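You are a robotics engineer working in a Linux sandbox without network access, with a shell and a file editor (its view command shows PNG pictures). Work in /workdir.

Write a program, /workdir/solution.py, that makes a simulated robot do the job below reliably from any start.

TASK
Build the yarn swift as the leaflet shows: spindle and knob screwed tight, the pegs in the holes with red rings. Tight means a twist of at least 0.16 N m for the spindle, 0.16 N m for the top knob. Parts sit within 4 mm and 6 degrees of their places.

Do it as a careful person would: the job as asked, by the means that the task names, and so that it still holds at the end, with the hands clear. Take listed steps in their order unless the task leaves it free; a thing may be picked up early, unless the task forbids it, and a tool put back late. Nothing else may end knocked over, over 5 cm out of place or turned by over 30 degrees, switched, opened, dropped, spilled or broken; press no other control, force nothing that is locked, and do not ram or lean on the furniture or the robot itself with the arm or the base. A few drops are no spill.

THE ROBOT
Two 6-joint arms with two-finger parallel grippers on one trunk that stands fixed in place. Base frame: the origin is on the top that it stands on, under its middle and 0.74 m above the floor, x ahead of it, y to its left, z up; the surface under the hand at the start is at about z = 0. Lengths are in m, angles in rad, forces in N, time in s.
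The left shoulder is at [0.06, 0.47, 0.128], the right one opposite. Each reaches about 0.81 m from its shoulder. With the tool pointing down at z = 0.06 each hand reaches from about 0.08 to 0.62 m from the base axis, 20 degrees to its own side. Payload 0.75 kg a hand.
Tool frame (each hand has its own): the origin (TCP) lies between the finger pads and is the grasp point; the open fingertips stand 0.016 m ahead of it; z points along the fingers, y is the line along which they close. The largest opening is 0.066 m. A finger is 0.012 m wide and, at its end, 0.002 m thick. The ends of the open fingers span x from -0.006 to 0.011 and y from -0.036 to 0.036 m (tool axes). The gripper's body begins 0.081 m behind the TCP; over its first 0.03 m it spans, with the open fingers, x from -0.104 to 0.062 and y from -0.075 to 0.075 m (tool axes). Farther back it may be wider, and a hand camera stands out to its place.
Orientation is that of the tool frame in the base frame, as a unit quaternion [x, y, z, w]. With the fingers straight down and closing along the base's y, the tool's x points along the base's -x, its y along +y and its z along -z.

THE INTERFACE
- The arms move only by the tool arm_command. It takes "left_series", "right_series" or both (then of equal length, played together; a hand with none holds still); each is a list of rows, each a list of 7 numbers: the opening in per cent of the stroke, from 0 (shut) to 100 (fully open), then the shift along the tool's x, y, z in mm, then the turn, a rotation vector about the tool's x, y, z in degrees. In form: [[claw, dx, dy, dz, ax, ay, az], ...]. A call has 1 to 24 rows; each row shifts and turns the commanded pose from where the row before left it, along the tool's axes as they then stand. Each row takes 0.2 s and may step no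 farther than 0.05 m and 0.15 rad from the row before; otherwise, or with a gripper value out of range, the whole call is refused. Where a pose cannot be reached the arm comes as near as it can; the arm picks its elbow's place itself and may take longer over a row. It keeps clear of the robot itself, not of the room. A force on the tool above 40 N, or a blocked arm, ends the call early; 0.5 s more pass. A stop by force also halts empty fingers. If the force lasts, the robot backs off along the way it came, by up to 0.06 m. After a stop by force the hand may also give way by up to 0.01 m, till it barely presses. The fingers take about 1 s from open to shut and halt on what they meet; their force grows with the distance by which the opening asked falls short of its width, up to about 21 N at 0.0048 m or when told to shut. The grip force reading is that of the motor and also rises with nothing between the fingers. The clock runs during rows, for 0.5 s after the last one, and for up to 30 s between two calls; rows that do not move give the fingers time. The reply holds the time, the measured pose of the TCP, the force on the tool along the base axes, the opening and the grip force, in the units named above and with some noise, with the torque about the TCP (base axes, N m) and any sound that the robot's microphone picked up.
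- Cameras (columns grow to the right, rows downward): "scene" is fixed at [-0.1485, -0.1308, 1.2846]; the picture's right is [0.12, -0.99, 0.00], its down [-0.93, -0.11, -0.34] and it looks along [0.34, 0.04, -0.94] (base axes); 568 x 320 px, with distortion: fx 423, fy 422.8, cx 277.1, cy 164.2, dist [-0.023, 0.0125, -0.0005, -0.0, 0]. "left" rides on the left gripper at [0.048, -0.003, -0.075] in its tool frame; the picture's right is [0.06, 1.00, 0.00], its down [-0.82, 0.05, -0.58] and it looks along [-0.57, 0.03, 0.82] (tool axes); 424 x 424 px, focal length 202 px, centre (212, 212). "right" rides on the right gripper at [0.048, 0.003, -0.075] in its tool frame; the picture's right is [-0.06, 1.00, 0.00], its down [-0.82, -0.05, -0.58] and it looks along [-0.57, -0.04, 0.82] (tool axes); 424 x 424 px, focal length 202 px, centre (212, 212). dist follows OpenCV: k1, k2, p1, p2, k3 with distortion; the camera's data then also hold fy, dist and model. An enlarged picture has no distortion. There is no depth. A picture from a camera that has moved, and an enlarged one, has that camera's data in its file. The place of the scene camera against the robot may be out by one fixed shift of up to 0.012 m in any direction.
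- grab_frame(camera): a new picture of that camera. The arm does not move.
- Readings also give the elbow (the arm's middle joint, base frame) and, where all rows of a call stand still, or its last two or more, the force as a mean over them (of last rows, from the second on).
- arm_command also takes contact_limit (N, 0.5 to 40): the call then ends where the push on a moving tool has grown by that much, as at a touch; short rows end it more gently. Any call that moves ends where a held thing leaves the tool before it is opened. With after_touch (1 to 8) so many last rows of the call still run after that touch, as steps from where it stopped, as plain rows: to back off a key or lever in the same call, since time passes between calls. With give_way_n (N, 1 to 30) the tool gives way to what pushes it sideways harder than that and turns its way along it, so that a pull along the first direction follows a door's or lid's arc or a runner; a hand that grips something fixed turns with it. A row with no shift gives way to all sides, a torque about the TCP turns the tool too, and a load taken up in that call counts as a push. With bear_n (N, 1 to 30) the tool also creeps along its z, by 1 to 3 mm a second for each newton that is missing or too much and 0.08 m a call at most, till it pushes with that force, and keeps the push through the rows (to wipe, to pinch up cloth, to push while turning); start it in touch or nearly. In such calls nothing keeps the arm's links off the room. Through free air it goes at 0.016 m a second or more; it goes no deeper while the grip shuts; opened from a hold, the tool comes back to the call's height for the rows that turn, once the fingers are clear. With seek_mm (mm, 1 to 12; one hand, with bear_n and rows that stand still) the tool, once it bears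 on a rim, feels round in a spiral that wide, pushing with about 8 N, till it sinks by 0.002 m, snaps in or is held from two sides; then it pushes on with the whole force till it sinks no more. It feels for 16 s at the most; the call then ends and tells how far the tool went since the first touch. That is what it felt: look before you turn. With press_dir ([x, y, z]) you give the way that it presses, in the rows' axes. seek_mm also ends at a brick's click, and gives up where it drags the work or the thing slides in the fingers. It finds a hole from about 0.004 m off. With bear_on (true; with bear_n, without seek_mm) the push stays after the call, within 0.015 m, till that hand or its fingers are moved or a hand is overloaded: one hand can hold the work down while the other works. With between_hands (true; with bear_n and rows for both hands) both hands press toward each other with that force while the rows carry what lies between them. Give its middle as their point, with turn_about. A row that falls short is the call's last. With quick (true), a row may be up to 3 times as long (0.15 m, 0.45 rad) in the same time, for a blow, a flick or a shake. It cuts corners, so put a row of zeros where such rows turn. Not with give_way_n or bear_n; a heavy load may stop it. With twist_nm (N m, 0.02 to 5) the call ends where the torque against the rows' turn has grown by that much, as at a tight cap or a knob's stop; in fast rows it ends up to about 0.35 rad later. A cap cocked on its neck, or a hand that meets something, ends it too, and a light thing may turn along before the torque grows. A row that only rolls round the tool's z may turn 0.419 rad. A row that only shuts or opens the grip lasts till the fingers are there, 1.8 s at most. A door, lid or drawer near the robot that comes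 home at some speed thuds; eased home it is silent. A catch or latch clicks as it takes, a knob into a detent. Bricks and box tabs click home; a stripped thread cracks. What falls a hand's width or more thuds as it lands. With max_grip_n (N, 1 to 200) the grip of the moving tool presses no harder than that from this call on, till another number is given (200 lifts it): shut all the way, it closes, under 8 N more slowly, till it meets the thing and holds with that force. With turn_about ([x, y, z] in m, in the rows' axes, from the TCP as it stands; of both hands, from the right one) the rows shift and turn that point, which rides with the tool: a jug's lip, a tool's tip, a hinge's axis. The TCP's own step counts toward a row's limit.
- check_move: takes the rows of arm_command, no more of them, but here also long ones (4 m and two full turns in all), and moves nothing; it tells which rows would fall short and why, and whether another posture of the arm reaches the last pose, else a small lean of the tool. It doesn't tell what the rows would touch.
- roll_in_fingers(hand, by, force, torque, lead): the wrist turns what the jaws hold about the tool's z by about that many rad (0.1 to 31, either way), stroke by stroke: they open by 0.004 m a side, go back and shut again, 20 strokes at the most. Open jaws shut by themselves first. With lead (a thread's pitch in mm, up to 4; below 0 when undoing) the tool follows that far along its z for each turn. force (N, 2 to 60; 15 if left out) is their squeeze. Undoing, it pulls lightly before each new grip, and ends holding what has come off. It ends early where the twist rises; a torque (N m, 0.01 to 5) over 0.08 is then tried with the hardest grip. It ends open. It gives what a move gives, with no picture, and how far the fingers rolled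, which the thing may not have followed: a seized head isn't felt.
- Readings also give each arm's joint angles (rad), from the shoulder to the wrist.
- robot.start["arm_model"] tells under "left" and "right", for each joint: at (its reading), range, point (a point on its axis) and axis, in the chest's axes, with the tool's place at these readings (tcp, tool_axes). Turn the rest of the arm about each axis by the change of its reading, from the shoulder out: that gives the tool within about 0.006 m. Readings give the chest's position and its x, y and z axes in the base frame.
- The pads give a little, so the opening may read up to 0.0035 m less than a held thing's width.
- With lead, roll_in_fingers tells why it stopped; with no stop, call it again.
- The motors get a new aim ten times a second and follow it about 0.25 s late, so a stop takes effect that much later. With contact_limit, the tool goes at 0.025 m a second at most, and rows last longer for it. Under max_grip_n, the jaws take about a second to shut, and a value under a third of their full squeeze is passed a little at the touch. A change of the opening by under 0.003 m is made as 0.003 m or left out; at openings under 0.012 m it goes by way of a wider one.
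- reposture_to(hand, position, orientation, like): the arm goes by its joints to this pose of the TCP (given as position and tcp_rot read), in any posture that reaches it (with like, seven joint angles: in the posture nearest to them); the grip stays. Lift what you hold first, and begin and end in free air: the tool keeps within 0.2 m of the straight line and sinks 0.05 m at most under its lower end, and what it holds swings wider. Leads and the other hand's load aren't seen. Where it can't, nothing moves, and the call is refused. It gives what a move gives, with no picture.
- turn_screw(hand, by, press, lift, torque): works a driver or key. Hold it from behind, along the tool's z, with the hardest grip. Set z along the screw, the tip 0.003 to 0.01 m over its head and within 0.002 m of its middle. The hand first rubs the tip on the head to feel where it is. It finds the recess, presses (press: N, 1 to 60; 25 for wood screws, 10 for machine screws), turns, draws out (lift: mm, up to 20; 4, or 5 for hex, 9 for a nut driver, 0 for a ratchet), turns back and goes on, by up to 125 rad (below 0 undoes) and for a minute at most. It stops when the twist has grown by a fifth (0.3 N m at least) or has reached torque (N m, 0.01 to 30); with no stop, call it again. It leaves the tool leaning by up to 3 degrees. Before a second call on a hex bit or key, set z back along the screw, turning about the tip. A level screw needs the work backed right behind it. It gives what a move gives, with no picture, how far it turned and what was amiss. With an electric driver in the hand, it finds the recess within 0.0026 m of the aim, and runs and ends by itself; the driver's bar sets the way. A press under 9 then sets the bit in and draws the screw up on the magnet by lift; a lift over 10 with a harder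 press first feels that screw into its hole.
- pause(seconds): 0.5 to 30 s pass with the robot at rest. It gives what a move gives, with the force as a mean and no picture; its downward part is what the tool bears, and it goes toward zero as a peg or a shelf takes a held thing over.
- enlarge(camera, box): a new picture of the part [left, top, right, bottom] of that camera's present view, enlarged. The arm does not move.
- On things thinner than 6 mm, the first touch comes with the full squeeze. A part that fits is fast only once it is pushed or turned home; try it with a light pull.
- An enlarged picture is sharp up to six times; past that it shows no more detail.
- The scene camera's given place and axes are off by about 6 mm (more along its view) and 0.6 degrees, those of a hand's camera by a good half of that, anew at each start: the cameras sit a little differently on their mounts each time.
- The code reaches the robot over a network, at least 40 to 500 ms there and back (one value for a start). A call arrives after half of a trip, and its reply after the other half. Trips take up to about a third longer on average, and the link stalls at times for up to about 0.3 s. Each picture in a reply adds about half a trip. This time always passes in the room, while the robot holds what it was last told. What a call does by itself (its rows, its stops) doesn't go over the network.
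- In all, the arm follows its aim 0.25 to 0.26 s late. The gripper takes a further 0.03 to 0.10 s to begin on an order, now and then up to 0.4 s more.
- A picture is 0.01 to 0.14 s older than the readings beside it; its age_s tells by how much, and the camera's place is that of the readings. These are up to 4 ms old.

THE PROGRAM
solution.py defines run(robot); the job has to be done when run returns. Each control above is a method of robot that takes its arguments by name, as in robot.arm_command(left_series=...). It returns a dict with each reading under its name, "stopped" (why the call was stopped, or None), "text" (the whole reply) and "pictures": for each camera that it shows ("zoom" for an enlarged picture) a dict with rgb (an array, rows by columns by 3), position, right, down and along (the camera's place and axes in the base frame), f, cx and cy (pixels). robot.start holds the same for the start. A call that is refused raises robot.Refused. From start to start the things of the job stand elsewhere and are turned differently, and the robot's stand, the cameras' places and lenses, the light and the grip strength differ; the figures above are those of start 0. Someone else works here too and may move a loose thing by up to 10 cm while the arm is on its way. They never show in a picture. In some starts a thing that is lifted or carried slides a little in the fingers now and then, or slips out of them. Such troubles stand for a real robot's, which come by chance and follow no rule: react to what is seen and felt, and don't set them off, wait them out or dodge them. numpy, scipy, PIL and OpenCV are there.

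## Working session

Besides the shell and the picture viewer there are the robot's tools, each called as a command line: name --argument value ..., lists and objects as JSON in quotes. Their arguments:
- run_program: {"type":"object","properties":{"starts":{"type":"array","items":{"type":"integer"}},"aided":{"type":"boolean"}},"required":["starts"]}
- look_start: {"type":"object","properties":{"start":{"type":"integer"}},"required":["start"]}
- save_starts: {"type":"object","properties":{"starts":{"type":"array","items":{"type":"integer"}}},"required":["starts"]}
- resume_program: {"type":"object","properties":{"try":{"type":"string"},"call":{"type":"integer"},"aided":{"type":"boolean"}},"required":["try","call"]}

Start 0 reads:
t: 0.0
left_position: [0.2878, 0.0221, 0.2412]
left_tcp_rot: [0.004, 1.0, 0.011, -0.005]
left_force: [0.3, 1.1, -0.9]
left_ft_torque: [0.0, -0.04, 0.02]
left_finger_gap: 0.066
left_gripper_force: 0.1
left_joint angles: [1.1, 0.641, 0.0, 0.56, 0.0, 1.963, 1.093]
left_elbow: [0.163, 0.2682, 0.3331]
right_position: [0.3588, -0.2132, 0.2207]
right_tcp_rot: [-0.003, 1.0, -0.006, -0.008]
right_force: [0.7, 0.2, 0.5]
right_ft_torque: [-0.01, -0.01, -0.03]
right_finger_gap: 0.066
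right_gripper_force: 0.1
right_joint angles: [0.71, 0.131, 0.0, 1.431, 0.0, 1.6, 0.705]
right_elbow: [0.134, -0.4061, 0.4181]
chest position: [-0.0001, 0.0, 0.1282]
chest axes: [[1.0, 0.0, 0.0], [0.0, 1.0, 0.0], [0.0, 0.0, 1.0]]
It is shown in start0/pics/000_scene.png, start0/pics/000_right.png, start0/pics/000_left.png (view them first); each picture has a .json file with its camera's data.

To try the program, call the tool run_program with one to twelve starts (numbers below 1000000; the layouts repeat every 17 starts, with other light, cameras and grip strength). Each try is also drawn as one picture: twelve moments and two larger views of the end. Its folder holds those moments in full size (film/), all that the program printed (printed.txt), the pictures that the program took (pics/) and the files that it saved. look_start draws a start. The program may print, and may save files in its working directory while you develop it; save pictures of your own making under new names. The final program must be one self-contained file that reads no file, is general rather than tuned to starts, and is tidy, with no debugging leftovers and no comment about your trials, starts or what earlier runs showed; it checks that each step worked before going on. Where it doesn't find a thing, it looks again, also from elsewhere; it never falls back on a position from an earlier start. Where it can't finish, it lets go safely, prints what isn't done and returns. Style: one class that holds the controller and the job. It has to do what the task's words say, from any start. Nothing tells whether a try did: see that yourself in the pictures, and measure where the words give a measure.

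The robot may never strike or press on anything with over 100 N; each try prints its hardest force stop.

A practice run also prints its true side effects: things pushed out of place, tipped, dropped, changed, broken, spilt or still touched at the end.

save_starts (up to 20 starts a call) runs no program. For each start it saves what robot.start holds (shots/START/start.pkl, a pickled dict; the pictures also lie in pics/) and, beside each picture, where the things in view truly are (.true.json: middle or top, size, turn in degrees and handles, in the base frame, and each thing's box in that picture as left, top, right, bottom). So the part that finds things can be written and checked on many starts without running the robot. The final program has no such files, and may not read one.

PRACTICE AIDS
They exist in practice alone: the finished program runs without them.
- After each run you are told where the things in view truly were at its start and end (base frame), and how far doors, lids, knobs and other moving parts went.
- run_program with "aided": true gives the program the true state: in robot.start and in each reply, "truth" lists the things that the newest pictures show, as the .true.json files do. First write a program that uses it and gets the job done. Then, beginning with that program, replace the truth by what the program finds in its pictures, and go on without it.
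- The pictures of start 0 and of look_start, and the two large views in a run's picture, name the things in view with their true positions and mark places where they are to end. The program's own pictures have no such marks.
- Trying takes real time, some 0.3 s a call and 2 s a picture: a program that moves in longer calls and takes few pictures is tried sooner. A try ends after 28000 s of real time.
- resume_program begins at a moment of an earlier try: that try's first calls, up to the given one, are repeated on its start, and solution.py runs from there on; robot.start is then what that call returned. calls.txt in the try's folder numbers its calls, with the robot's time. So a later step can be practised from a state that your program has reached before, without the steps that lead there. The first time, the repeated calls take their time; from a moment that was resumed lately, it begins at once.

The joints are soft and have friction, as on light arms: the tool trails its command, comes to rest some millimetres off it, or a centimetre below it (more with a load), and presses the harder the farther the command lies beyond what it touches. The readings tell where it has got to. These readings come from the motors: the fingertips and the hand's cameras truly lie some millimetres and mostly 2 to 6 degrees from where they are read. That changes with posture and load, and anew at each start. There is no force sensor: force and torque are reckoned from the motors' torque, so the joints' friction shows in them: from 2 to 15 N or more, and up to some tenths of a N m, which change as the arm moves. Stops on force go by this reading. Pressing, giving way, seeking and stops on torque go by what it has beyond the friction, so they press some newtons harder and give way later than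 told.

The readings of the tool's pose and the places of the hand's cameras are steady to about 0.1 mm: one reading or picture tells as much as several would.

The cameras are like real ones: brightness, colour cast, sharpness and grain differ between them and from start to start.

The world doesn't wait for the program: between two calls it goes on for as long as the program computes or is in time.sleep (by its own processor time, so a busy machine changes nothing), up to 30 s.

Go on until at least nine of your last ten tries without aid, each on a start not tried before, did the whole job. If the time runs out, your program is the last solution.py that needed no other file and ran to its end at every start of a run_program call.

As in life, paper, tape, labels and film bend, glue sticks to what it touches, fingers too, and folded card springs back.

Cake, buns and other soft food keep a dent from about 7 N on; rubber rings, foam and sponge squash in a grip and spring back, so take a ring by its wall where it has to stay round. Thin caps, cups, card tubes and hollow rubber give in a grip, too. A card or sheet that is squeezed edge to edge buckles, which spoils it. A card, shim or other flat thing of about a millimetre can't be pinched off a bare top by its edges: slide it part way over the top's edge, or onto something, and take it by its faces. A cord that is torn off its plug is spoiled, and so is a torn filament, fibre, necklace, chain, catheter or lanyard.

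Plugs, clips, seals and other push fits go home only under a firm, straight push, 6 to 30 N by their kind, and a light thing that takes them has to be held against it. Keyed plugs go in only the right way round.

```bash
cd /workdir; ls -laR . | head -60; for f in start0/pics/*.json; do echo $f; cat $f; echo; done; nproc; free -g; python3 -c "import numpy, scipy, cv2, PIL; print(numpy.__version__, scipy.__version__, cv2.__version__, PIL.__version__)"; python3 --version
```

```text
.:
total 16
drwxr-xr-x  4 agent agent 4096 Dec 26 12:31 .
drwxr-xr-x 22 root  root  4096 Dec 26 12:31 ..
drwxr-xr-x  2 agent agent 4096 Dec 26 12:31 pics
drwxr-xr-x  3 agent agent 4096 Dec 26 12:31 start0

./pics:
total 8
drwxr-xr-x 2 agent agent 4096 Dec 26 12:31 .
drwxr-xr-x 4 agent agent 4096 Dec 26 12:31 ..

./start0:
total 12
drwxr-xr-x 3 agent agent 4096 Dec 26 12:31 .
drwxr-xr-x 4 agent agent 4096 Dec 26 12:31 ..
drwxr-xr-x 2 agent agent 4096 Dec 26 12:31 pics

./start0/pics:
total 776
drwxr-xr-x 2 agent agent   4096 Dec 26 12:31 .
drwxr-xr-x 3 agent agent   4096 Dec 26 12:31 ..
-rw-r--r-- 1 agent agent    195 Jan  1  1970 000_left.json
-rw-r--r-- 1 agent agent 247012 Jan  1  1970 000_left.png
-rw-r--r-- 1 agent agent    201 Jan  1  1970 000_right.json
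-rw-r--r-- 1 agent agent 249720 Jan  1  1970 000_right.png
-rw-r--r-- 1 agent agent    276 Jan  1  1970 000_scene.json
-rw-r--r-- 1 agent agent 274077 Jan  1  1970 000_scene.png
start0/pics/000_left.json
{"position": [0.2409, 0.0185, 0.3172], "right": [-0.0541, 0.9983, 0.0222], "down": [0.8233, 0.032, 0.5667], "along": [0.565, 0.049, -0.8236], "f": 202.2, "cx": 212.0, "cy": 212.0, "age_s": 0.092}
start0/pics/000_right.json
{"position": [0.3113, -0.2096, 0.2958], "right": [0.0537, 0.9985, -0.0128], "down": [0.8265, -0.0372, 0.5617], "along": [0.5603, -0.0409, -0.8273], "f": 202.2, "cx": 212.0, "cy": 212.0, "age_s": 0.095}
start0/pics/000_scene.json
{"position": [-0.1485, -0.1308, 1.2846], "right": [0.1204, -0.9927, 0.0], "down": [-0.9325, -0.1131, -0.3429], "along": [0.3405, 0.0413, -0.9394], "f": 423.0, "cx": 277.1, "cy": 164.2, "fy": 422.8, "dist": [-0.023, 0.0125, -0.0005, -0.0, 0], "model": "radial", "age_s": 0.078}
2
               total        used        free      shared  buff/cache   available
Mem:               3           0           3           0           0           3
Swap:              0           0           0
2.3.5 1.16.1 4.12.0 12.3.0
Python 3.13.15
```

View /workdir/start0/pics/000_scene.png

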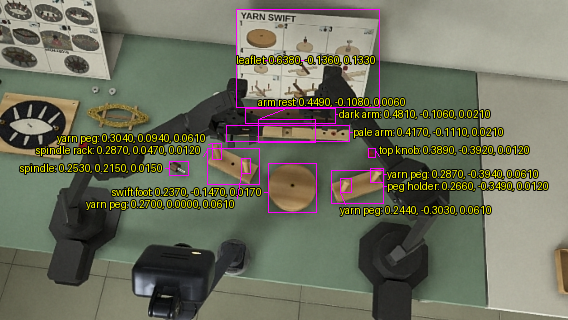

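View /workdir/start0/pics/000_right.png

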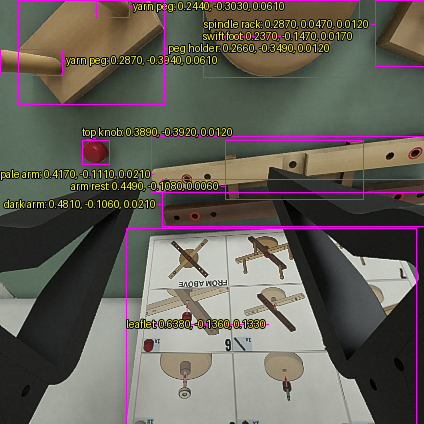

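View /workdir/start0/pics/000_left.png

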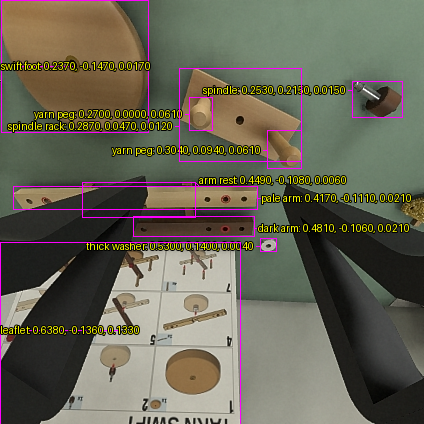

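save_starts --starts '[0,1,2,3,4,5,6,7,8,9,10,11,12,13,14,15,16]'

```text
shots/0: start.pkl, pics/000_scene.true.json, pics/000_right.true.json, pics/000_left.true.json
shots/1: start.pkl, pics/000_scene.true.json, pics/000_right.true.json, pics/000_left.true.json
shots/2: start.pkl, pics/000_scene.true.json, pics/000_right.true.json, pics/000_left.true.json
shots/3: start.pkl, pics/000_scene.true.json, pics/000_right.true.json, pics/000_left.true.json
shots/4: start.pkl, pics/000_scene.true.json, pics/000_right.true.json, pics/000_left.true.json
shots/5: start.pkl, pics/000_scene.true.json, pics/000_right.true.json, pics/000_left.true.json
shots/6: start.pkl, pics/000_scene.true.json, pics/000_right.true.json, pics/000_left.true.json
shots/7: start.pkl, pics/000_scene.true.json, pics/000_right.true.json, pics/000_left.true.json
shots/8: start.pkl, pics/000_scene.true.json, pics/000_right.true.json, pics/000_left.true.json
shots/9: start.pkl, pics/000_scene.true.json, pics/000_right.true.json, pics/000_left.true.json
shots/10: start.pkl, pics/000_scene.true.json, pics/000_right.true.json, pics/000_left.true.json
shots/11: start.pkl, pics/000_scene.true.json, pics/000_right.true.json, pics/000_left.true.json
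shots/12: start.pkl, pics/000_scene.true.json, pics/000_right.true.json, pics/000_left.true.json
shots/13: start.pkl, pics/000_scene.true.json, pics/000_right.true.json, pics/000_left.true.json
shots/14: start.pkl, pics/000_scene.true.json, pics/000_right.true.json, pics/000_left.true.json
shots/15: start.pkl, pics/000_scene.true.json, pics/000_right.true.json, pics/000_left.true.json
shots/16: start.pkl, pics/000_scene.true.json, pics/000_right.true.json, pics/000_left.true.json
```

```bash
cd /workdir; cat > solution.py <<'EOF'
import numpy as np, pickle
from PIL import Image
def run(robot):
    s = robot.start
    print({k:(v if k not in('pictures',) else list(v)) for k,v in s.items()})
    print([m for m in dir(robot) if not m.startswith('_')])
    for i,box in enumerate([[230,0,390,115],[235,5,310,60],[305,5,385,60],[235,50,310,110],[305,50,385,110],[160,100,400,235]]):
        r = robot.enlarge(camera='scene', box=box)
        print(r['text'])
        print({k:(v if k!='rgb' else v.shape) for k,v in r['pictures']['zoom'].items()})
    r = robot.enlarge(camera='right', box=[120,220,324,424])
    print({k:(v if k!='rgb' else v.shape) for k,v in r['pictures']['zoom'].items()})
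    r = robot.enlarge(camera='left', box=[60,220,264,424])
    r = robot.enlarge(camera='left', box=[340,60,420,140])
    print({k:(v if k!='rgb' else v.shape) for k,v in r['pictures']['zoom'].items()})
EOF
```

```text
(no output)
```

run_program --starts '[0]' --aided true

```text
start 0: the program ran to its end; ended at 5 s after 9 calls; force stops 0; side effects: none; picture: runs/002_start0/film.png
truly, at the start (base frame, m): swift foot middle [0.237, -0.147, 0.017], turned 88.0 degrees; thick washer middle [0.53, 0.14, 0.004], turned -84.0 degrees; pale arm middle [0.417, -0.111, 0.021], turned -86.0 degrees; dark arm middle [0.481, -0.106, 0.021], turned -86.0 degrees; yarn peg middle [0.304, 0.094, 0.061], turned 70.0 degrees; yarn peg middle [0.27, 0.0, 0.061], turned 70.0 degrees; yarn peg middle [0.244, -0.303, 0.061], turned 115.0 degrees; yarn peg middle [0.287, -0.394, 0.061], turned 115.0 degrees; spindle middle [0.253, 0.215, 0.015], turned -112.0 degrees; top knob middle [0.389, -0.392, 0.012], turned -100.0 degrees; spindle rack middle [0.287, 0.047, 0.012], turned -110.0 degrees; arm rest middle [0.449, -0.108, 0.006], turned -86.0 degrees; peg holder middle [0.266, -0.349, 0.012], turned -65.0 degrees; leaflet middle [0.638, -0.136, 0.133], turned -87.0 degrees
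truly, at the end (base frame, m): swift foot middle [0.237, -0.147, 0.017], turned 88.0 degrees; thick washer middle [0.53, 0.14, 0.004], turned -84.0 degrees; pale arm middle [0.417, -0.111, 0.021], turned -86.0 degrees; dark arm middle [0.481, -0.106, 0.021], turned -86.0 degrees; yarn peg middle [0.304, 0.094, 0.061], turned 70.0 degrees; yarn peg middle [0.27, 0.0, 0.061], turned 70.0 degrees; yarn peg middle [0.244, -0.303, 0.061], turned 115.0 degrees; yarn peg middle [0.287, -0.394, 0.061], turned 115.0 degrees; spindle middle [0.253, 0.215, 0.015], turned -112.0 degrees; top knob middle [0.389, -0.392, 0.012], turned -100.0 degrees; spindle rack middle [0.287, 0.047, 0.012], turned -110.0 degrees; arm rest middle [0.449, -0.108, 0.006], turned -86.0 degrees; peg holder middle [0.266, -0.349, 0.012], turned -65.0 degrees; leaflet middle [0.638, -0.136, 0.133], turned -87.0 degrees
': [0.3588, -0.2131, 0.0926], 'tool_axes': [[-0.9999, -0.0046, 0.0157], [-0.0048, 0.9999, -0.013], [-0.0157, -0.0131, -0.9998]]}}}
['Refused', 'start']
2.76 times; it has an f, cx and cy of its own
{'position': array([-0.1485, -0.1308,  1.2846]), 'right': array([ 0.1204, -0.9927,  0.    ]), 'down': array([-0.9325, -0.1131, -0.3429]), 'along': array([ 0.3405,  0.0413, -0.9394]), 'f': 1166.3, 'cx': 192.6, 'cy': 454.7, 'age_s': 0.075, 'rgb': (319, 568, 3)}
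5.76 times; it has an f, cx and cy of its own
{'position': array([-0.1485, -0.1308,  1.2846]), 'right': array([ 0.1204, -0.9927,  0.    ]), 'down': array([-0.9325, -0.1131, -0.3429]), 'along': array([ 0.3405,  0.0413, -0.9394]), 'f': 2437.8, 'cx': 310.5, 'cy': 920.3, 'age_s': 0.086, 'rgb': (319, 568, 3)}
5.75 times; it has an f, cx and cy of its own
{'position': array([-0.1485, -0.1308,  1.2846]), 'right': array([ 0.1204, -0.9927,  0.    ]), 'down': array([-0.9325, -0.1131, -0.3429]), 'along': array([ 0.3405,  0.0413, -0.9394]), 'f': 2430.5, 'cx': -107.6, 'cy': 918.5, 'age_s': 0.087, 'rgb': (319, 568, 3)}
5.30 times; it has an f, cx and cy of its own
{'position': array([-0.1485, -0.1308,  1.2846]), 'right': array([ 0.1204, -0.9927,  0.    ]), 'down': array([-0.9325, -0.1131, -0.3429]), 'along': array([ 0.3405,  0.0413, -0.9394]), 'f': 2242.5, 'cx': 308.4, 'cy': 606.4, 'age_s': 0.089, 'rgb': (319, 568, 3)}
5.29 times; it has an f, cx and cy of its own
{'position': array([-0.1485, -0.1308,  1.2846]), 'right': array([ 0.1204, -0.9927,  0.    ]), 'down': array([-0.9325, -0.1131, -0.3429]), 'along': array([ 0.3405,  0.0413, -0.9394]), 'f': 2236.3, 'cx': -75.9, 'cy': 605.6, 'age_s': 0.1, 'rgb': (319, 568, 3)}
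2.36 times; it has an f, cx and cy of its own
{'position': array([-0.1485, -0.1308,  1.2846]), 'right': array([ 0.1204, -0.9927,  0.    ]), 'down': array([-0.9325, -0.1131, -0.3429]), 'along': array([ 0.3405,  0.0413, -0.9394]), 'f': 996.6, 'cx': 277.0, 'cy': 151.6, 'age_s': 0.101, 'rgb': (319, 568, 3)}
{'position': array([ 0.3112, -0.2097,  0.296 ]), 'right': array([ 0.0536,  0.9985, -0.0149]), 'down': array([ 0.827 , -0.036 ,  0.5611]), 'along': array([ 0.5597, -0.0425, -0.8276]), 'f': 420.3, 'cx': 191.2, 'cy': -16.6, 'age_s': 0.086, 'rgb': (424, 424, 3)}
{'position': array([0.2411, 0.0184, 0.3169]), 'right': array([-0.0543,  0.9983,  0.0209]), 'down': array([0.823 , 0.0329, 0.5671]), 'along': array([ 0.5654,  0.0481, -0.8234]), 'f': 1071.9, 'cx': -678.4, 'cy': 805.6, 'age_s': 0.096, 'rgb': (424, 424, 3)}
```

```bash
cd /workdir; ls -R runs | head -60; cat runs/002_start0/printed.txt | head -c 9000; echo; cat runs/002_start0/calls.txt; cat shots/0/pics/000_scene.true.json; ls -R shots/0
```

```text
runs:
002_start0

runs/002_start0:
calls.txt
film
film.png
pics
printed.txt
solution.py

runs/002_start0/film:
00_0s.png
01_0s.png
02_0s.png
03_5s.png
04_5s.png
05_5s.png
06_5s.png
07_5s.png
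08_5s.png
09_5s.png
10_5s.png
11_5s.png

runs/002_start0/pics:
000_left.json
000_left.png
000_right.json
000_right.png
000_scene.json
000_scene.png
001_zoom.json
001_zoom.png
002_zoom.json
002_zoom.png
003_zoom.json
003_zoom.png
004_zoom.json
004_zoom.png
005_zoom.json
005_zoom.png
006_zoom.json
006_zoom.png
007_zoom.json
007_zoom.png
008_zoom.json
008_zoom.png
009_zoom.json
009_zoom.png
{'stopped': None, 'text': 't: 0.0\nleft_position: [0.2878, 0.0221, 0.2412]\nleft_tcp_rot: [0.004, 1.0, 0.011, -0.005]\nleft_force: [0.3, 1.1, -0.9]\nleft_ft_torque: [0.0, -0.04, 0.02]\nleft_finger_gap: 0.066\nleft_gripper_force: 0.1\nleft_joint angles: [1.1, 0.641, 0.0, 0.56, 0.0, 1.963, 1.093]\nleft_elbow: [0.163, 0.2682, 0.3331]\nright_position: [0.3588, -0.2132, 0.2207]\nright_tcp_rot: [-0.003, 1.0, -0.006, -0.008]\nright_force: [0.7, 0.2, 0.5]\nright_ft_torque: [-0.01, -0.01, -0.03]\nright_finger_gap: 0.066\nright_gripper_force: 0.1\nright_joint angles: [0.71, 0.131, 0.0, 1.431, 0.0, 1.6, 0.705]\nright_elbow: [0.134, -0.4061, 0.4181]\nchest position: [-0.0001, 0.0, 0.1282]\nchest axes: [[1.0, 0.0, 0.0], [0.0, 1.0, 0.0], [0.0, 0.0, 1.0]]', 't': 0.0, 'left_position': [0.2878, 0.0221, 0.2412], 'left_tcp_rot': [0.004, 1.0, 0.011, -0.005], 'left_force': [0.3, 1.1, -0.9], 'left_ft_torque': [0.0, -0.04, 0.02], 'left_finger_gap': 0.066, 'left_gripper_force': 0.1, 'left_joint angles': [1.1, 0.641, 0.0, 0.56, 0.0, 1.963, 1.093], 'left_elbow': [0.163, 0.2682, 0.3331], 'right_position': [0.3588, -0.2132, 0.2207], 'right_tcp_rot': [-0.003, 1.0, -0.006, -0.008], 'right_force': [0.7, 0.2, 0.5], 'right_ft_torque': [-0.01, -0.01, -0.03], 'right_finger_gap': 0.066, 'right_gripper_force': 0.1, 'right_joint angles': [0.71, 0.131, 0.0, 1.431, 0.0, 1.6, 0.705], 'right_elbow': [0.134, -0.4061, 0.4181], 'chest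 position': [-0.0001, 0.0, 0.1282], 'chest axes': [[1.0, 0.0, 0.0], [0.0, 1.0, 0.0], [0.0, 0.0, 1.0]], 'truth': [{'name': 'swift foot', 'centre': [0.237, -0.147, 0.017], 'size': [0.15, 0.15, 0.034], 'yaw': 88.0, 'tilt': 0, 'foot_top_z': [0.0, 0.034]}, {'name': 'thick washer', 'centre': [0.53, 0.14, 0.004], 'size': [0.032, 0.032, 0.008], 'yaw': -84.0, 'tilt': 0, 'foot_top_z': [0.0, 0.008]}, {'name': 'pale arm', 'centre': [0.417, -0.111, 0.021], 'size': [0.4, 0.03, 0.018], 'yaw': -86.0, 'tilt': 0, 'foot_top_z': [0.012, 0.03]}, {'name': 'dark arm', 'centre': [0.481, -0.106, 0.021], 'size': [0.4, 0.03, 0.018], 'yaw': -86.0, 'tilt': 0, 'foot_top_z': [0.012, 0.03]}, {'name': 'yarn peg', 'centre': [0.304, 0.094, 0.061], 'size': [0.021, 0.021, 0.106], 'yaw': 70.0, 'tilt': 0, 'foot_top_z': [0.008, 0.114]}, {'name': 'yarn peg', 'centre': [0.27, 0.0, 0.061], 'size': [0.021, 0.021, 0.106], 'yaw': 70.0, 'tilt': 0, 'foot_top_z': [0.008, 0.114]}, {'name': 'yarn peg', 'centre': [0.244, -0.303, 0.061], 'size': [0.021, 0.021, 0.106], 'yaw': 115.0, 'tilt': 0, 'foot_top_z': [0.008, 0.114]}, {'name': 'yarn peg', 'centre': [0.287, -0.394, 0.061], 'size': [0.021, 0.021, 0.106], 'yaw': 115.0, 'tilt': 0, 'foot_top_z': [0.008, 0.114]}, {'name': 'spindle', 'centre': [0.253, 0.215, 0.015], 'size': [0.03, 0.03, 0.069], 'yaw': -112.0, 'tilt': 90, 'foot_top_z': [0.0, 0.03]}, {'name': 'top knob', 'centre': [0.389, -0.392, 0.012], 'size': [0.03, 0.03, 0.024], 'yaw': -100.0, 'tilt': 0, 'foot_top_z': [0.0, 0.024]}, {'name': 'spindle rack', 'centre': [0.287, 0.047, 0.012], 'size': [0.15, 0.06, 0.024], 'yaw': -110.0, 'tilt': 0, 'foot_top_z': [0.0, 0.024]}, {'name': 'arm rest', 'centre': [0.449, -0.108, 0.006], 'size': [0.186, 0.1, 0.012], 'yaw': -86.0, 'tilt': 0, 'foot_top_z': [0.0, 0.012]}, {'name': 'peg holder',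 'centre': [0.266, -0.349, 0.012], 'size': [0.15, 0.06, 0.024], 'yaw': -65.0, 'tilt': 0, 'foot_top_z': [0.0, 0.024]}, {'name': 'leaflet', 'centre': [0.638, -0.136, 0.133], 'size': [0.42, 0.193, 0.265], 'yaw': -87.0, 'tilt': 0, 'foot_top_z': [0.0, 0.265]}], 'pictures': ['scene', 'right', 'left'], 'arm_model': {'left': {'at': [1.10026, 0.64123, 0.0, 0.56077, 0.00035, 1.9628, 1.0931], 'range': [[-3.05433, 3.05433], [-1.81514, 1.22173], [0.0, 0.0], [0.03491, 3.10669], [-3.05433, 3.05433], [-1.8326, 2.19911], [-3.05433, 3.05433]], 'point': [[0.06, 0.47, -0.048], [0.06, 0.47, 0.0], [0.06, 0.47, 0.0], [0.163, 0.2675, 0.2048], [0.2475, 0.1012, 0.2769], [0.2898, 0.0181, 0.313], [0.2887, 0.0202, 0.2083]], 'axis': [[0.0, 0.0, -1.0], [0.8913, 0.4533, 0.0], [0.0, 0.0, 0.0], [0.8913, 0.4533, 0.0], [-0.4228, 0.8314, -0.3606], [0.8914, 0.4532, -0.0003], [0.0107, -0.0205, 0.9997]], 'slides': [False, False, False, False, False, False, False], 'tcp': [0.2878, 0.0222, 0.1133], 'tool_axes': [[-0.9999, 0.0065, 0.0101], [0.0067, 0.9998, 0.0204], [-0.0099, 0.0205, -0.9997]]}, 'right': {'at': [0.70983, 0.1309, 0.0, 1.43134, 0.00087, 1.60047, 0.70441], 'range': [[-3.05433, 3.05433], [-1.81514, 1.22173], [0.0, 0.0], [0.03491, 3.10669], [-3.05433, 3.05433], [-1.8326, 2.19911], [-3.05433, 3.05433]], 'point': [[0.06, -0.47, -0.048], [0.06, -0.47, 0.0], [0.06, -0.47, 0.0], [0.1345, -0.406, 0.2897], [0.2862, -0.2757, 0.2914], [0.362, -0.2105, 0.2923], [0.3603, -0.2119, 0.1875]], 'axis': [[0.0, 0.0, 1.0], [-0.6517, 0.7585, 0.0], [0.0, 0.0, 0.0], [-0.6517, 0.7585, 0.0], [0.7584, 0.6517, 0.0086], [-0.6517, 0.7585, 0.0008], [-0.0165, -0.0131, -0.9998]], 'slides': [False, False, False, False, False, False, False], 'tcp': [0.3588, -0.2131, 0.0926], 'tool_axes': [[-0.9999, -0.0046, 0.0157], [-0.0048, 0.9999,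 -0.013], [-0.0157, -0.0131, -0.9998]]}}}
['Refused', 'start']
2.76 times; it has an f, cx and cy of its own
{'position': array([-0.1485, -0.1308,  1.2846]), 'right': array([ 0.1204, -0.9927,  0.    ]), 'down': array([-0.9325, -0.1131, -0.3429]), 'along': array([ 0.3405,  0.0413, -0.9394]), 'f': 1166.3, 'cx': 192.6, 'cy': 454.7, 'age_s': 0.075, 'rgb': (319, 568, 3)}
5.76 times; it has an f, cx and cy of its own
{'position': array([-0.1485, -0.1308,  1.2846]), 'right': array([ 0.1204, -0.9927,  0.    ]), 'down': array([-0.9325, -0.1131, -0.3429]), 'along': array([ 0.3405,  0.0413, -0.9394]), 'f': 2437.8, 'cx': 310.5, 'cy': 920.3, 'age_s': 0.086, 'rgb': (319, 568, 3)}
5.75 times; it has an f, cx and cy of its own
{'position': array([-0.1485, -0.1308,  1.2846]), 'right': array([ 0.1204, -0.9927,  0.    ]), 'down': array([-0.9325, -0.1131, -0.3429]), 'along': array([ 0.3405,  0.0413, -0.9394]), 'f': 2430.5, 'cx': -107.6, 'cy': 918.5, 'age_s': 0.087, 'rgb': (319, 568, 3)}
5.30 times; it has an f, cx and cy of its own
{'position': array([-0.1485, -0.1308,  1.2846]), 'right': array([ 0.1204, -0.9927,  0.    ]), 'down': array([-0.9325, -0.1131, -0.3429]), 'along': array([ 0.3405,  0.0413, -0.9394]), 'f': 2242.5, 'cx': 308.4, 'cy': 606.4, 'age_s': 0.089, 'rgb': (319, 568, 3)}
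5.29 times; it has an f, cx and cy of its own
{'position': array([-0.1485, -0.1308,  1.2846]), 'right': array([ 0.1204, -0.9927,  0.    ]), 'down': array([-0.9325, -0.1131, -0.3429]), 'along': array([ 0.3405,  0.0413, -0.9394]), 'f': 2236.3, 'cx': -75.9, 'cy': 605.6, 'age_s': 0.1, 'rgb': (319, 568, 3)}
2.36 times; it has an f, cx and cy of its own
{'position': array([-0.1485, -0.1308,  1.2846]), 'right': array([ 0.1204, -0.9927,  0.    ]), 'down': array([-0.9325, -0.1131, -0.3429]), 'along': array([ 0.3405,  0.0413, -0.9394]), 'f': 996.6, 'cx': 277.0, 'cy': 151.6, 'age_s': 0.101, 'rgb': (319, 568, 3)}
{'position': array([ 0.3112, -0.2097,  0.296 ]), 'right': array([ 0.0536,  0.9985, -0.0149]), 'down': array([ 0.827 , -0.036 ,  0.5611]), 'along': array([ 0.5597, -0.0425, -0.8276]), 'f': 420.3, 'cx': 191.2, 'cy': -16.6, 'age_s': 0.086, 'rgb': (424, 424, 3)}
{'position': array([0.2411, 0.0184, 0.3169]), 'right': array([-0.0543,  0.9983,  0.0209]), 'down': array([0.823 , 0.0329, 0.5671]), 'along': array([ 0.5654,  0.0481, -0.8234]), 'f': 1071.9, 'cx': -678.4, 'cy': 805.6, 'age_s': 0.096, 'rgb': (424, 424, 3)}

1 0.2 s enlarge
2 0.8 s enlarge
3 1.4 s enlarge
4 2.0 s enlarge
5 2.6 s enlarge
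6 3.2 s enlarge
7 3.9 s enlarge
8 4.5 s enlarge
9 5.1 s enlarge
{"time_s": 0.0, "things": [{"name": "swift foot", "centre": [0.237, -0.147, 0.017], "size": [0.15, 0.15, 0.034], "yaw": 88.0, "tilt": 0, "foot_top_z": [0.0, 0.034], "box": [268, 163, 316, 212]}, {"name": "thick washer", "centre": [0.53, 0.14, 0.004], "size": [0.032, 0.032, 0.008], "yaw": -84.0, "tilt": 0, "foot_top_z": [0.0, 0.008]}, {"name": "pale arm", "centre": [0.417, -0.111, 0.021], "size": [0.4, 0.03, 0.018], "yaw": -86.0, "tilt": 0, "foot_top_z": [0.012, 0.03], "box": [226, 125, 349, 141]}, {"name": "dark arm", "centre": [0.481, -0.106, 0.021], "size": [0.4, 0.03, 0.018], "yaw": -86.0, "tilt": 0, "foot_top_z": [0.012, 0.03], "box": [245, 108, 335, 123]}, {"name": "yarn peg", "centre": [0.304, 0.094, 0.061], "size": [0.021, 0.021, 0.106], "yaw": 70.0, "tilt": 0, "foot_top_z": [0.008, 0.114], "box": [212, 143, 221, 159]}, {"name": "yarn peg", "centre": [0.27, 0.0, 0.061], "size": [0.021, 0.021, 0.106], "yaw": 70.0, "tilt": 0, "foot_top_z": [0.008, 0.114], "box": [241, 158, 250, 173]}, {"name": "yarn peg", "centre": [0.244, -0.303, 0.061], "size": [0.021, 0.021, 0.106], "yaw": 115.0, "tilt": 0, "foot_top_z": [0.008, 0.114], "box": [340, 178, 351, 192]}, {"name": "yarn peg", "centre": [0.287, -0.394, 0.061], "size": [0.021, 0.021, 0.106], "yaw": 115.0, "tilt": 0, "foot_top_z": [0.008, 0.114], "box": [370, 168, 383, 182]}, {"name": "spindle", "centre": [0.253, 0.215, 0.015], "size": [0.03, 0.03, 0.069], "yaw": -112.0, "tilt": 90, "foot_top_z": [0.0, 0.03], "box": [169, 161, 188, 175]}, {"name": "top knob", "centre": [0.389, -0.392, 0.012], "size": [0.03, 0.03, 0.024], "yaw": -100.0, "tilt": 0, "foot_top_z": [0.0, 0.024], "box": [368, 148, 375, 157]}, {"name": "spindle rack", "centre": [0.287, 0.047, 0.012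], "size": [0.15, 0.06, 0.024], "yaw": -110.0, "tilt": 0, "foot_top_z": [0.0, 0.024], "box": [207, 148, 259, 184]}, {"name": "arm rest", "centre": [0.449, -0.108, 0.006], "size": [0.186, 0.1, 0.012], "yaw": -86.0, "tilt": 0, "foot_top_z": [0.0, 0.012], "box": [258, 119, 315, 142]}, {"name": "peg holder", "centre": [0.266, -0.349, 0.012], "size": [0.15, 0.06, 0.024], "yaw": -65.0, "tilt": 0, "foot_top_z": [0.0, 0.024], "box": [331, 170, 383, 203]}, {"name": "leaflet", "centre": [0.638, -0.136, 0.133], "size": [0.42, 0.193, 0.265], "yaw": -87.0, "tilt": 0, "foot_top_z": [0.0, 0.265], "box": [236, 9, 379, 107]}]}shots/0:
pics
start.pkl

shots/0/pics:
000_left.json
000_left.png
000_left.true.json
000_right.json
000_right.png
000_right.true.json
000_scene.json
000_scene.png
000_scene.true.json
```

View /workdir/runs/002_start0/film.png

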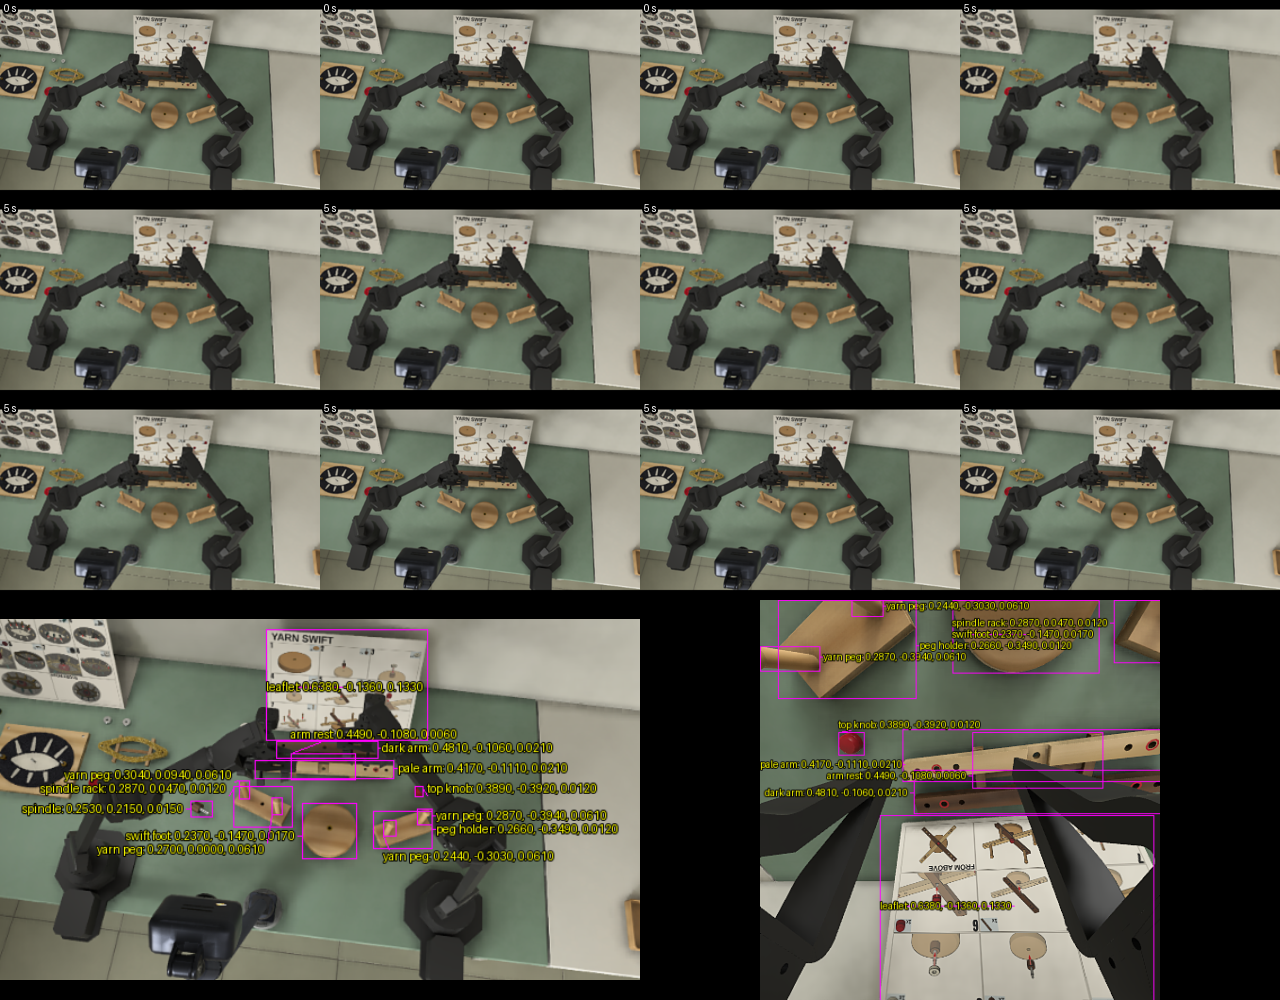

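```bash
cd /workdir; mkdir -p tools view; cat > tools/mont.py <<'EOF'
import sys, cv2, numpy as np
def mont(files, out, cols=3, scale=1.0, label=True):
    ims=[]
    for f in files:
        im=cv2.imread(f) if isinstance(f,str) else f
        if scale!=1: im=cv2.resize(im,None,fx=scale,fy=scale,interpolation=cv2.INTER_AREA if scale<1 else cv2.INTER_CUBIC)
        if label and isinstance(f,str):
            p=f.split('/'); t='/'.join([p[1] if len(p)>2 else '',p[-1][:-4]])
            cv2.putText(im,t,(2,12),0,0.4,(0,255,255),1)
        ims.append(im)
    h=max(i.shape[0] for i in ims); w=max(i.shape[1] for i in ims)
    rows=(len(ims)+cols-1)//cols
    M=np.zeros((rows*h,cols*w,3),np.uint8)
    for k,i in enumerate(ims):
        M[k//cols*h:k//cols*h+i.shape[0],k%cols*w:k%cols*w+i.shape[1]]=i
    cv2.imwrite(out,M)
if __name__=='__main__':
    mont(sys.argv[4:],sys.argv[1],int(sys.argv[2]),float(sys.argv[3]))
EOF
python3 tools/mont.py view/a.png 3 1 runs/002_start0/pics/00[1-9]_zoom.png
python3 tools/mont.py view/b.png 3 1 shots/{0..8}/pics/000_scene.png
python3 tools/mont.py view/c.png 3 1 shots/{9..16}/pics/000_scene.png
python3 - <<'EOF'
import json,glob
for s in range(17):
    T={}
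    for c in ['scene','right','left']:
        for t in json.load(open(f'/workdir/shots/{s}/pics/000_{c}.true.json'))['things']:
            T[(t['name'],tuple(t['centre']))]=t
    print('--',s)
    print('; '.join(f"{t['name']} {t['centre']} y{t['yaw']:.0f} t{t['tilt']}" for t in T.values()))
    if s<17: print({t['name']:t['size'] for t in T.values()} if s in (0,1,2,3) else '')
EOF
```

```text
-- 0
swift foot [0.237, -0.147, 0.017] y88 t0; thick washer [0.53, 0.14, 0.004] y-84 t0; pale arm [0.417, -0.111, 0.021] y-86 t0; dark arm [0.481, -0.106, 0.021] y-86 t0; yarn peg [0.304, 0.094, 0.061] y70 t0; yarn peg [0.27, 0.0, 0.061] y70 t0; yarn peg [0.244, -0.303, 0.061] y115 t0; yarn peg [0.287, -0.394, 0.061] y115 t0; spindle [0.253, 0.215, 0.015] y-112 t90; top knob [0.389, -0.392, 0.012] y-100 t0; spindle rack [0.287, 0.047, 0.012] y-110 t0; arm rest [0.449, -0.108, 0.006] y-86 t0; peg holder [0.266, -0.349, 0.012] y-65 t0; leaflet [0.638, -0.136, 0.133] y-87 t0
{'swift foot': [0.15, 0.15, 0.034], 'thick washer': [0.032, 0.032, 0.008], 'pale arm': [0.4, 0.03, 0.018], 'dark arm': [0.4, 0.03, 0.018], 'yarn peg': [0.021, 0.021, 0.106], 'spindle': [0.03, 0.03, 0.069], 'top knob': [0.03, 0.03, 0.024], 'spindle rack': [0.15, 0.06, 0.024], 'arm rest': [0.186, 0.1, 0.012], 'peg holder': [0.15, 0.06, 0.024], 'leaflet': [0.42, 0.193, 0.265]}
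-- 1
swift foot [0.269, -0.144, 0.017] y-108 t0; thick washer [0.099, -0.085, 0.004] y175 t0; pale arm [0.426, -0.11, 0.021] y-93 t0; dark arm [0.487, -0.342, 0.016] y91 t2; yarn peg [0.297, 0.117, 0.061] y99 t0; yarn peg [0.313, 0.018, 0.061] y99 t0; yarn peg [0.258, -0.303, 0.061] y114 t0; yarn peg [0.298, -0.395, 0.061] y114 t0; spindle [0.406, 0.176, 0.015] y12 t90; top knob [0.369, -0.433, 0.012] y13 t0; spindle rack [0.305, 0.067, 0.012] y-81 t0; peg holder [0.278, -0.349, 0.012] y-66 t0; arm rest [0.457, -0.111, 0.006] y-93 t0; leaflet [0.632, -0.158, 0.133] y-92 t0
{'swift foot': [0.15, 0.15, 0.034], 'thick washer': [0.032, 0.032, 0.008], 'pale arm': [0.4, 0.03, 0.018], 'dark arm': [0.4, 0.03, 0.018], 'yarn peg': [0.021, 0.021, 0.106], 'spindle': [0.03, 0.03, 0.069], 'top knob': [0.03, 0.03, 0.024], 'spindle rack': [0.15, 0.06, 0.024], 'peg holder': [0.15, 0.06, 0.024], 'arm rest': [0.186, 0.1, 0.012], 'leaflet': [0.42, 0.193, 0.265]}
-- 2
swift foot [0.221, -0.179, 0.017] y-176 t0; thick washer [0.439, 0.036, 0.004] y-97 t0; pale arm [0.412, -0.023, 0.015] y85 t29; dark arm [0.503, -0.112, 0.021] y-93 t0; yarn peg [0.288, 0.047, 0.061] y107 t0; yarn peg [0.317, -0.049, 0.061] y107 t0; yarn peg [0.34, -0.317, 0.061] y74 t0; yarn peg [0.314, -0.413, 0.061] y74 t0; spindle [0.308, 0.179, 0.015] y-179 t90; top knob [0.415, -0.489, 0.012] y30 t0; spindle rack [0.303, -0.001, 0.012] y-73 t0; peg holder [0.327, -0.365, 0.012] y-106 t0; arm rest [0.471, -0.11, 0.006] y-93 t0; leaflet [0.649, -0.146, 0.133] y-91 t0
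{'swift foot': [0.15, 0.15, 0.034], 'thick washer': [0.032, 0.032, 0.008], 'pale arm': [0.4, 0.03, 0.018], 'dark arm': [0.4, 0.03, 0.018], 'yarn peg': [0.021, 0.021, 0.106], 'spindle': [0.03, 0.03, 0.069], 'top knob': [0.03, 0.03, 0.024], 'spindle rack': [0.15, 0.06, 0.024], 'peg holder': [0.15, 0.06, 0.024], 'arm rest': [0.186, 0.1, 0.012], 'leaflet': [0.42, 0.193, 0.265]}
-- 3
swift foot [0.199, -0.082, 0.017] y-98 t0; thick washer [0.413, 0.193, 0.004] y162 t0; pale arm [0.322, -0.142, 0.021] y-92 t0; dark arm [0.386, -0.145, 0.021] y-92 t0; yarn peg [0.121, 0.148, 0.061] y111 t0; yarn peg [0.157, 0.055, 0.061] y111 t0; yarn peg [0.228, -0.22, 0.061] y93 t0; yarn peg [0.232, -0.32, 0.061] y93 t0; spindle [0.136, 0.278, 0.015] y35 t90; top knob [0.141, -0.213, 0.012] y-96 t0; arm rest [0.354, -0.143, 0.006] y-92 t0; peg holder [0.23, -0.27, 0.012] y-87 t0; leaflet [0.546, -0.073, 0.133] y-92 t0; spindle rack [0.139, 0.101, 0.012] y-69 t0
{'swift foot': [0.15, 0.15, 0.034], 'thick washer': [0.032, 0.032, 0.008], 'pale arm': [0.4, 0.03, 0.018], 'dark arm': [0.4, 0.03, 0.018], 'yarn peg': [0.021, 0.021, 0.106], 'spindle': [0.03, 0.03, 0.069], 'top knob': [0.03, 0.03, 0.024], 'arm rest': [0.186, 0.1, 0.012], 'peg holder': [0.15, 0.06, 0.024], 'leaflet': [0.42, 0.193, 0.265], 'spindle rack': [0.15, 0.06, 0.024]}
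-- 4
swift foot [0.196, -0.141, 0.017] y34 t0; thick washer [0.399, 0.0, 0.004] y-165 t0; pale arm [0.335, -0.15, 0.021] y-90 t0; dark arm [0.399, -0.15, 0.021] y-90 t0; yarn peg [0.141, 0.115, 0.061] y95 t0; yarn peg [0.15, 0.016, 0.061] y95 t0; yarn peg [0.243, -0.313, 0.061] y100 t0; yarn peg [0.261, -0.411, 0.061] y100 t0; spindle [0.317, 0.138, 0.015] y-80 t90; top knob [0.144, -0.305, 0.012] y-96 t0; peg holder [0.252, -0.362, 0.012] y-80 t0; spindle rack [0.146, 0.066, 0.012] y-85 t0; arm rest [0.367, -0.15, 0.006] y-90 t0; leaflet [0.536, -0.162, 0.133] y-92 t0

-- 5
swift foot [0.27, -0.147, 0.017] y-121 t0; thick washer [0.247, 0.202, 0.004] y-102 t0; pale arm [0.449, -0.144, 0.021] y-91 t0; dark arm [0.513, -0.145, 0.021] y-91 t0; yarn peg [0.318, 0.115, 0.061] y104 t0; yarn peg [0.342, 0.018, 0.061] y104 t0; yarn peg [0.302, -0.34, 0.061] y80 t0; yarn peg [0.285, -0.438, 0.061] y80 t0; spindle [0.442, 0.183, 0.015] y-88 t90; top knob [0.18, -0.525, 0.012] y132 t0; spindle rack [0.33, 0.067, 0.012] y-76 t0; arm rest [0.481, -0.144, 0.006] y-91 t0; peg holder [0.294, -0.389, 0.012] y-100 t0; leaflet [0.645, -0.15, 0.133] y-90 t0; lid frame [0.413, 0.455, 0.015] y-90 t0; frame rest [0.413, 0.455, 0.005] y-90 t0

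-- 6
swift foot [0.234, -0.088, 0.017] y-93 t0; thick washer [0.535, 0.091, 0.004] y118 t0; pale arm [0.358, -0.064, 0.021] y-92 t0; dark arm [0.422, -0.066, 0.021] y-92 t0; yarn peg [0.187, 0.191, 0.061] y101 t0; yarn peg [0.206, 0.093, 0.061] y101 t0; yarn peg [0.21, -0.269, 0.061] y113 t0; yarn peg [0.248, -0.361, 0.061] y113 t0; spindle [0.361, 0.175, 0.015] y-104 t90; top knob [0.368, -0.418, 0.012] y-24 t0; arm rest [0.39, -0.065, 0.006] y-92 t0; spindle rack [0.197, 0.142, 0.012] y-79 t0; peg holder [0.229, -0.315, 0.012] y-67 t0; leaflet [0.586, -0.223, 0.133] y-92 t0; eye white [0.248, 0.479, 0.006] y-90 t0; lid frame [0.363, 0.505, 0.015] y-90 t0

-- 7
swift foot [0.188, -0.125, 0.017] y165 t0; pale arm [0.399, -0.111, 0.021] y-91 t0; dark arm [0.462, -0.112, 0.021] y-91 t0; yarn peg [0.287, 0.157, 0.061] y106 t0; yarn peg [0.315, 0.061, 0.061] y106 t0; yarn peg [0.303, -0.291, 0.061] y95 t0; yarn peg [0.311, -0.391, 0.061] y95 t0; spindle [0.3, 0.002, 0.015] y-9 t90; top knob [0.223, -0.329, 0.012] y34 t0; spindle rack [0.301, 0.109, 0.012] y-74 t0; arm rest [0.43, -0.111, 0.006] y-91 t0; leaflet [0.595, -0.1, 0.133] y-90 t0; peg holder [0.307, -0.341, 0.012] y-85 t0

-- 8
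swift foot [0.314, -0.141, 0.017] y175 t0; thick washer [0.165, -0.046, 0.004] y-35 t0; pale arm [0.438, -0.134, 0.021] y-89 t0; dark arm [0.502, -0.134, 0.021] y-89 t0; yarn peg [0.343, 0.118, 0.061] y91 t0; yarn peg [0.345, 0.018, 0.061] y91 t0; yarn peg [0.269, -0.268, 0.061] y91 t0; yarn peg [0.272, -0.368, 0.061] y91 t0; spindle [0.302, 0.226, 0.015] y-44 t90; top knob [0.457, -0.382, 0.012] y104 t0; spindle rack [0.344, 0.068, 0.012] y-89 t0; arm rest [0.47, -0.134, 0.006] y-89 t0; peg holder [0.271, -0.318, 0.012] y-89 t0; leaflet [0.641, -0.14, 0.133] y-91 t0; eye white [0.298, 0.429, 0.006] y-90 t0

-- 9
swift foot [0.169, -0.121, 0.017] y-70 t0; thick washer [0.11, 0.23, 0.004] y-90 t0; pale arm [0.307, -0.168, 0.021] y-91 t0; dark arm [0.371, -0.169, 0.021] y-91 t0; yarn peg [0.203, 0.209, 0.061] y94 t0; yarn peg [0.21, 0.109, 0.061] y94 t0; yarn peg [0.148, -0.297, 0.061] y109 t0; yarn peg [0.181, -0.391, 0.061] y109 t0; spindle [0.253, 0.219, 0.015] y81 t90; top knob [0.294, -0.416, 0.012] y128 t0; arm rest [0.339, -0.169, 0.006] y-91 t0; leaflet [0.544, -0.207, 0.133] y-88 t0; spindle rack [0.206, 0.159, 0.012] y-86 t0; peg holder [0.165, -0.344, 0.012] y-71 t0

-- 10
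swift foot [0.162, -0.055, 0.017] y-73 t0; thick washer [0.373, 0.206, 0.004] y163 t0; pale arm [0.339, -0.043, 0.021] y-91 t0; dark arm [0.403, -0.044, 0.021] y-91 t0; yarn peg [0.251, 0.214, 0.061] y96 t0; yarn peg [0.263, 0.115, 0.061] y96 t0; yarn peg [0.231, -0.236, 0.061] y86 t0; yarn peg [0.223, -0.336, 0.061] y86 t0; spindle [0.195, 0.235, 0.015] y137 t90; top knob [0.084, -0.265, 0.012] y-113 t0; spindle rack [0.257, 0.164, 0.012] y-84 t0; arm rest [0.371, -0.044, 0.006] y-91 t0; leaflet [0.541, -0.053, 0.133] y-89 t0; peg holder [0.227, -0.286, 0.012] y-94 t0

-- 11
swift foot [0.207, -0.074, 0.017] y88 t0; thick washer [0.439, 0.219, 0.004] y41 t0; pale arm [0.43, -0.111, 0.021] y-89 t0; dark arm [0.508, -0.092, 0.021] y-90 t0; yarn peg [0.21, 0.207, 0.061] y103 t0; yarn peg [0.233, 0.109, 0.061] y103 t0; yarn peg [0.336, -0.164, 0.061] y89 t0; yarn peg [0.335, -0.264, 0.061] y89 t0; spindle [0.19, 0.058, 0.015] y127 t90; top knob [0.229, -0.219, 0.012] y134 t0; peg holder [0.335, -0.214, 0.012] y-91 t0; spindle rack [0.221, 0.158, 0.012] y-77 t0; arm rest [0.475, -0.068, 0.006] y-90 t0; leaflet [0.648, -0.062, 0.133] y-91 t0

-- 12
swift foot [0.178, -0.056, 0.017] y94 t0; thick washer [0.38, 0.304, 0.004] y21 t0; pale arm [0.329, -0.011, 0.021] y-92 t0; dark arm [0.393, -0.013, 0.021] y-92 t0; yarn peg [0.205, 0.253, 0.061] y91 t0; yarn peg [0.206, 0.153, 0.061] y91 t0; yarn peg [0.163, -0.241, 0.061] y106 t0; yarn peg [0.19, -0.337, 0.061] y106 t0; spindle [0.112, 0.155, 0.015] y155 t90; top knob [0.263, -0.274, 0.012] y36 t0; arm rest [0.361, -0.012, 0.006] y-92 t0; spindle rack [0.205, 0.203, 0.012] y-89 t0; leaflet [0.549, -0.051, 0.133] y-90 t0; peg holder [0.176, -0.289, 0.012] y-74 t0

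-- 13
swift foot [0.292, -0.251, 0.017] y-69 t0; thick washer [0.182, 0.088, 0.004] y117 t0; pale arm [0.431, -0.257, 0.021] y-93 t0; dark arm [0.495, -0.26, 0.021] y-93 t0; yarn peg [0.311, 0.041, 0.061] y77 t0; yarn peg [0.289, -0.056, 0.061] y77 t0; yarn peg [0.296, -0.415, 0.061] y77 t0; yarn peg [0.274, -0.513, 0.061] y77 t0; spindle [0.241, -0.052, 0.02] y177 t76; top knob [0.189, -0.568, 0.012] y-117 t0; lid frame [0.413, 0.355, 0.015] y-90 t0; iris [0.298, 0.43, 0.006] y90 t0; thumb nut [0.503, 0.46, 0.006] y90 t0; frame rest [0.413, 0.355, 0.005] y-90 t0; thumb nut [0.503, 0.4, 0.006] y90 t0; oval plate [0.346, 0.63, 0.026] y-90 t0

-- 14
swift foot [0.196, -0.1, 0.017] y-76 t0; thick washer [0.473, 0.217, 0.004] y180 t0; pale arm [0.369, -0.12, 0.021] y-87 t0; dark arm [0.47, -0.046, 0.015] y-87 t90; yarn peg [0.288, 0.16, 0.061] y90 t0; yarn peg [0.288, 0.06, 0.061] y90 t0; yarn peg [0.293, -0.276, 0.061] y90 t0; yarn peg [0.293, -0.376, 0.061] y90 t0; spindle [0.214, 0.082, 0.015] y-153 t90; top knob [0.082, -0.237, 0.012] y-12 t0; spindle rack [0.288, 0.11, 0.012] y-90 t0; peg holder [0.293, -0.326, 0.012] y-90 t0; arm rest [0.401, -0.118, 0.006] y-87 t0; leaflet [0.596, -0.104, 0.133] y-89 t0; lid frame [0.363, 0.505, 0.015] y-90 t0

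-- 15
swift foot [0.243, -0.271, 0.017] y-157 t0; thick washer [0.304, 0.178, 0.004] y71 t0; pale arm [0.428, -0.31, 0.021] y-98 t0; dark arm [0.492, -0.318, 0.021] y-98 t0; yarn peg [0.237, 0.017, 0.061] y112 t0; yarn peg [0.274, -0.076, 0.061] y112 t0; yarn peg [0.316, -0.429, 0.061] y86 t0; yarn peg [0.309, -0.528, 0.061] y86 t0; spindle [0.415, 0.131, 0.015] y2 t90; top knob [0.19, -0.589, 0.012] y-79 t0; peg holder [0.313, -0.478, 0.012] y-94 t0; lid frame [0.413, 0.355, 0.015] y-90 t0; iris [0.298, 0.43, 0.006] y90 t0; thumb nut [0.503, 0.46, 0.006] y90 t0; frame rest [0.413, 0.355, 0.005] y-90 t0; thumb nut [0.503, 0.4, 0.006] y90 t0

-- 16
swift foot [0.23, -0.111, 0.017] y-1 t0; thick washer [0.378, 0.288, 0.004] y28 t0; pale arm [0.375, -0.098, 0.021] y-94 t0; dark arm [0.429, -0.048, 0.021] y-95 t0; yarn peg [0.289, 0.116, 0.061] y83 t0; yarn peg [0.276, 0.017, 0.061] y83 t0; yarn peg [0.235, -0.251, 0.061] y101 t0; yarn peg [0.254, -0.349, 0.061] y101 t0; spindle [0.181, 0.137, 0.015] y11 t90; top knob [0.258, -0.431, 0.012] y75 t0; spindle rack [0.283, 0.066, 0.012] y-97 t0; peg holder [0.244, -0.3, 0.012] y-79 t0; arm rest [0.407, -0.101, 0.006] y-94 t0; leaflet [0.589, -0.107, 0.133] y-92 t0
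```

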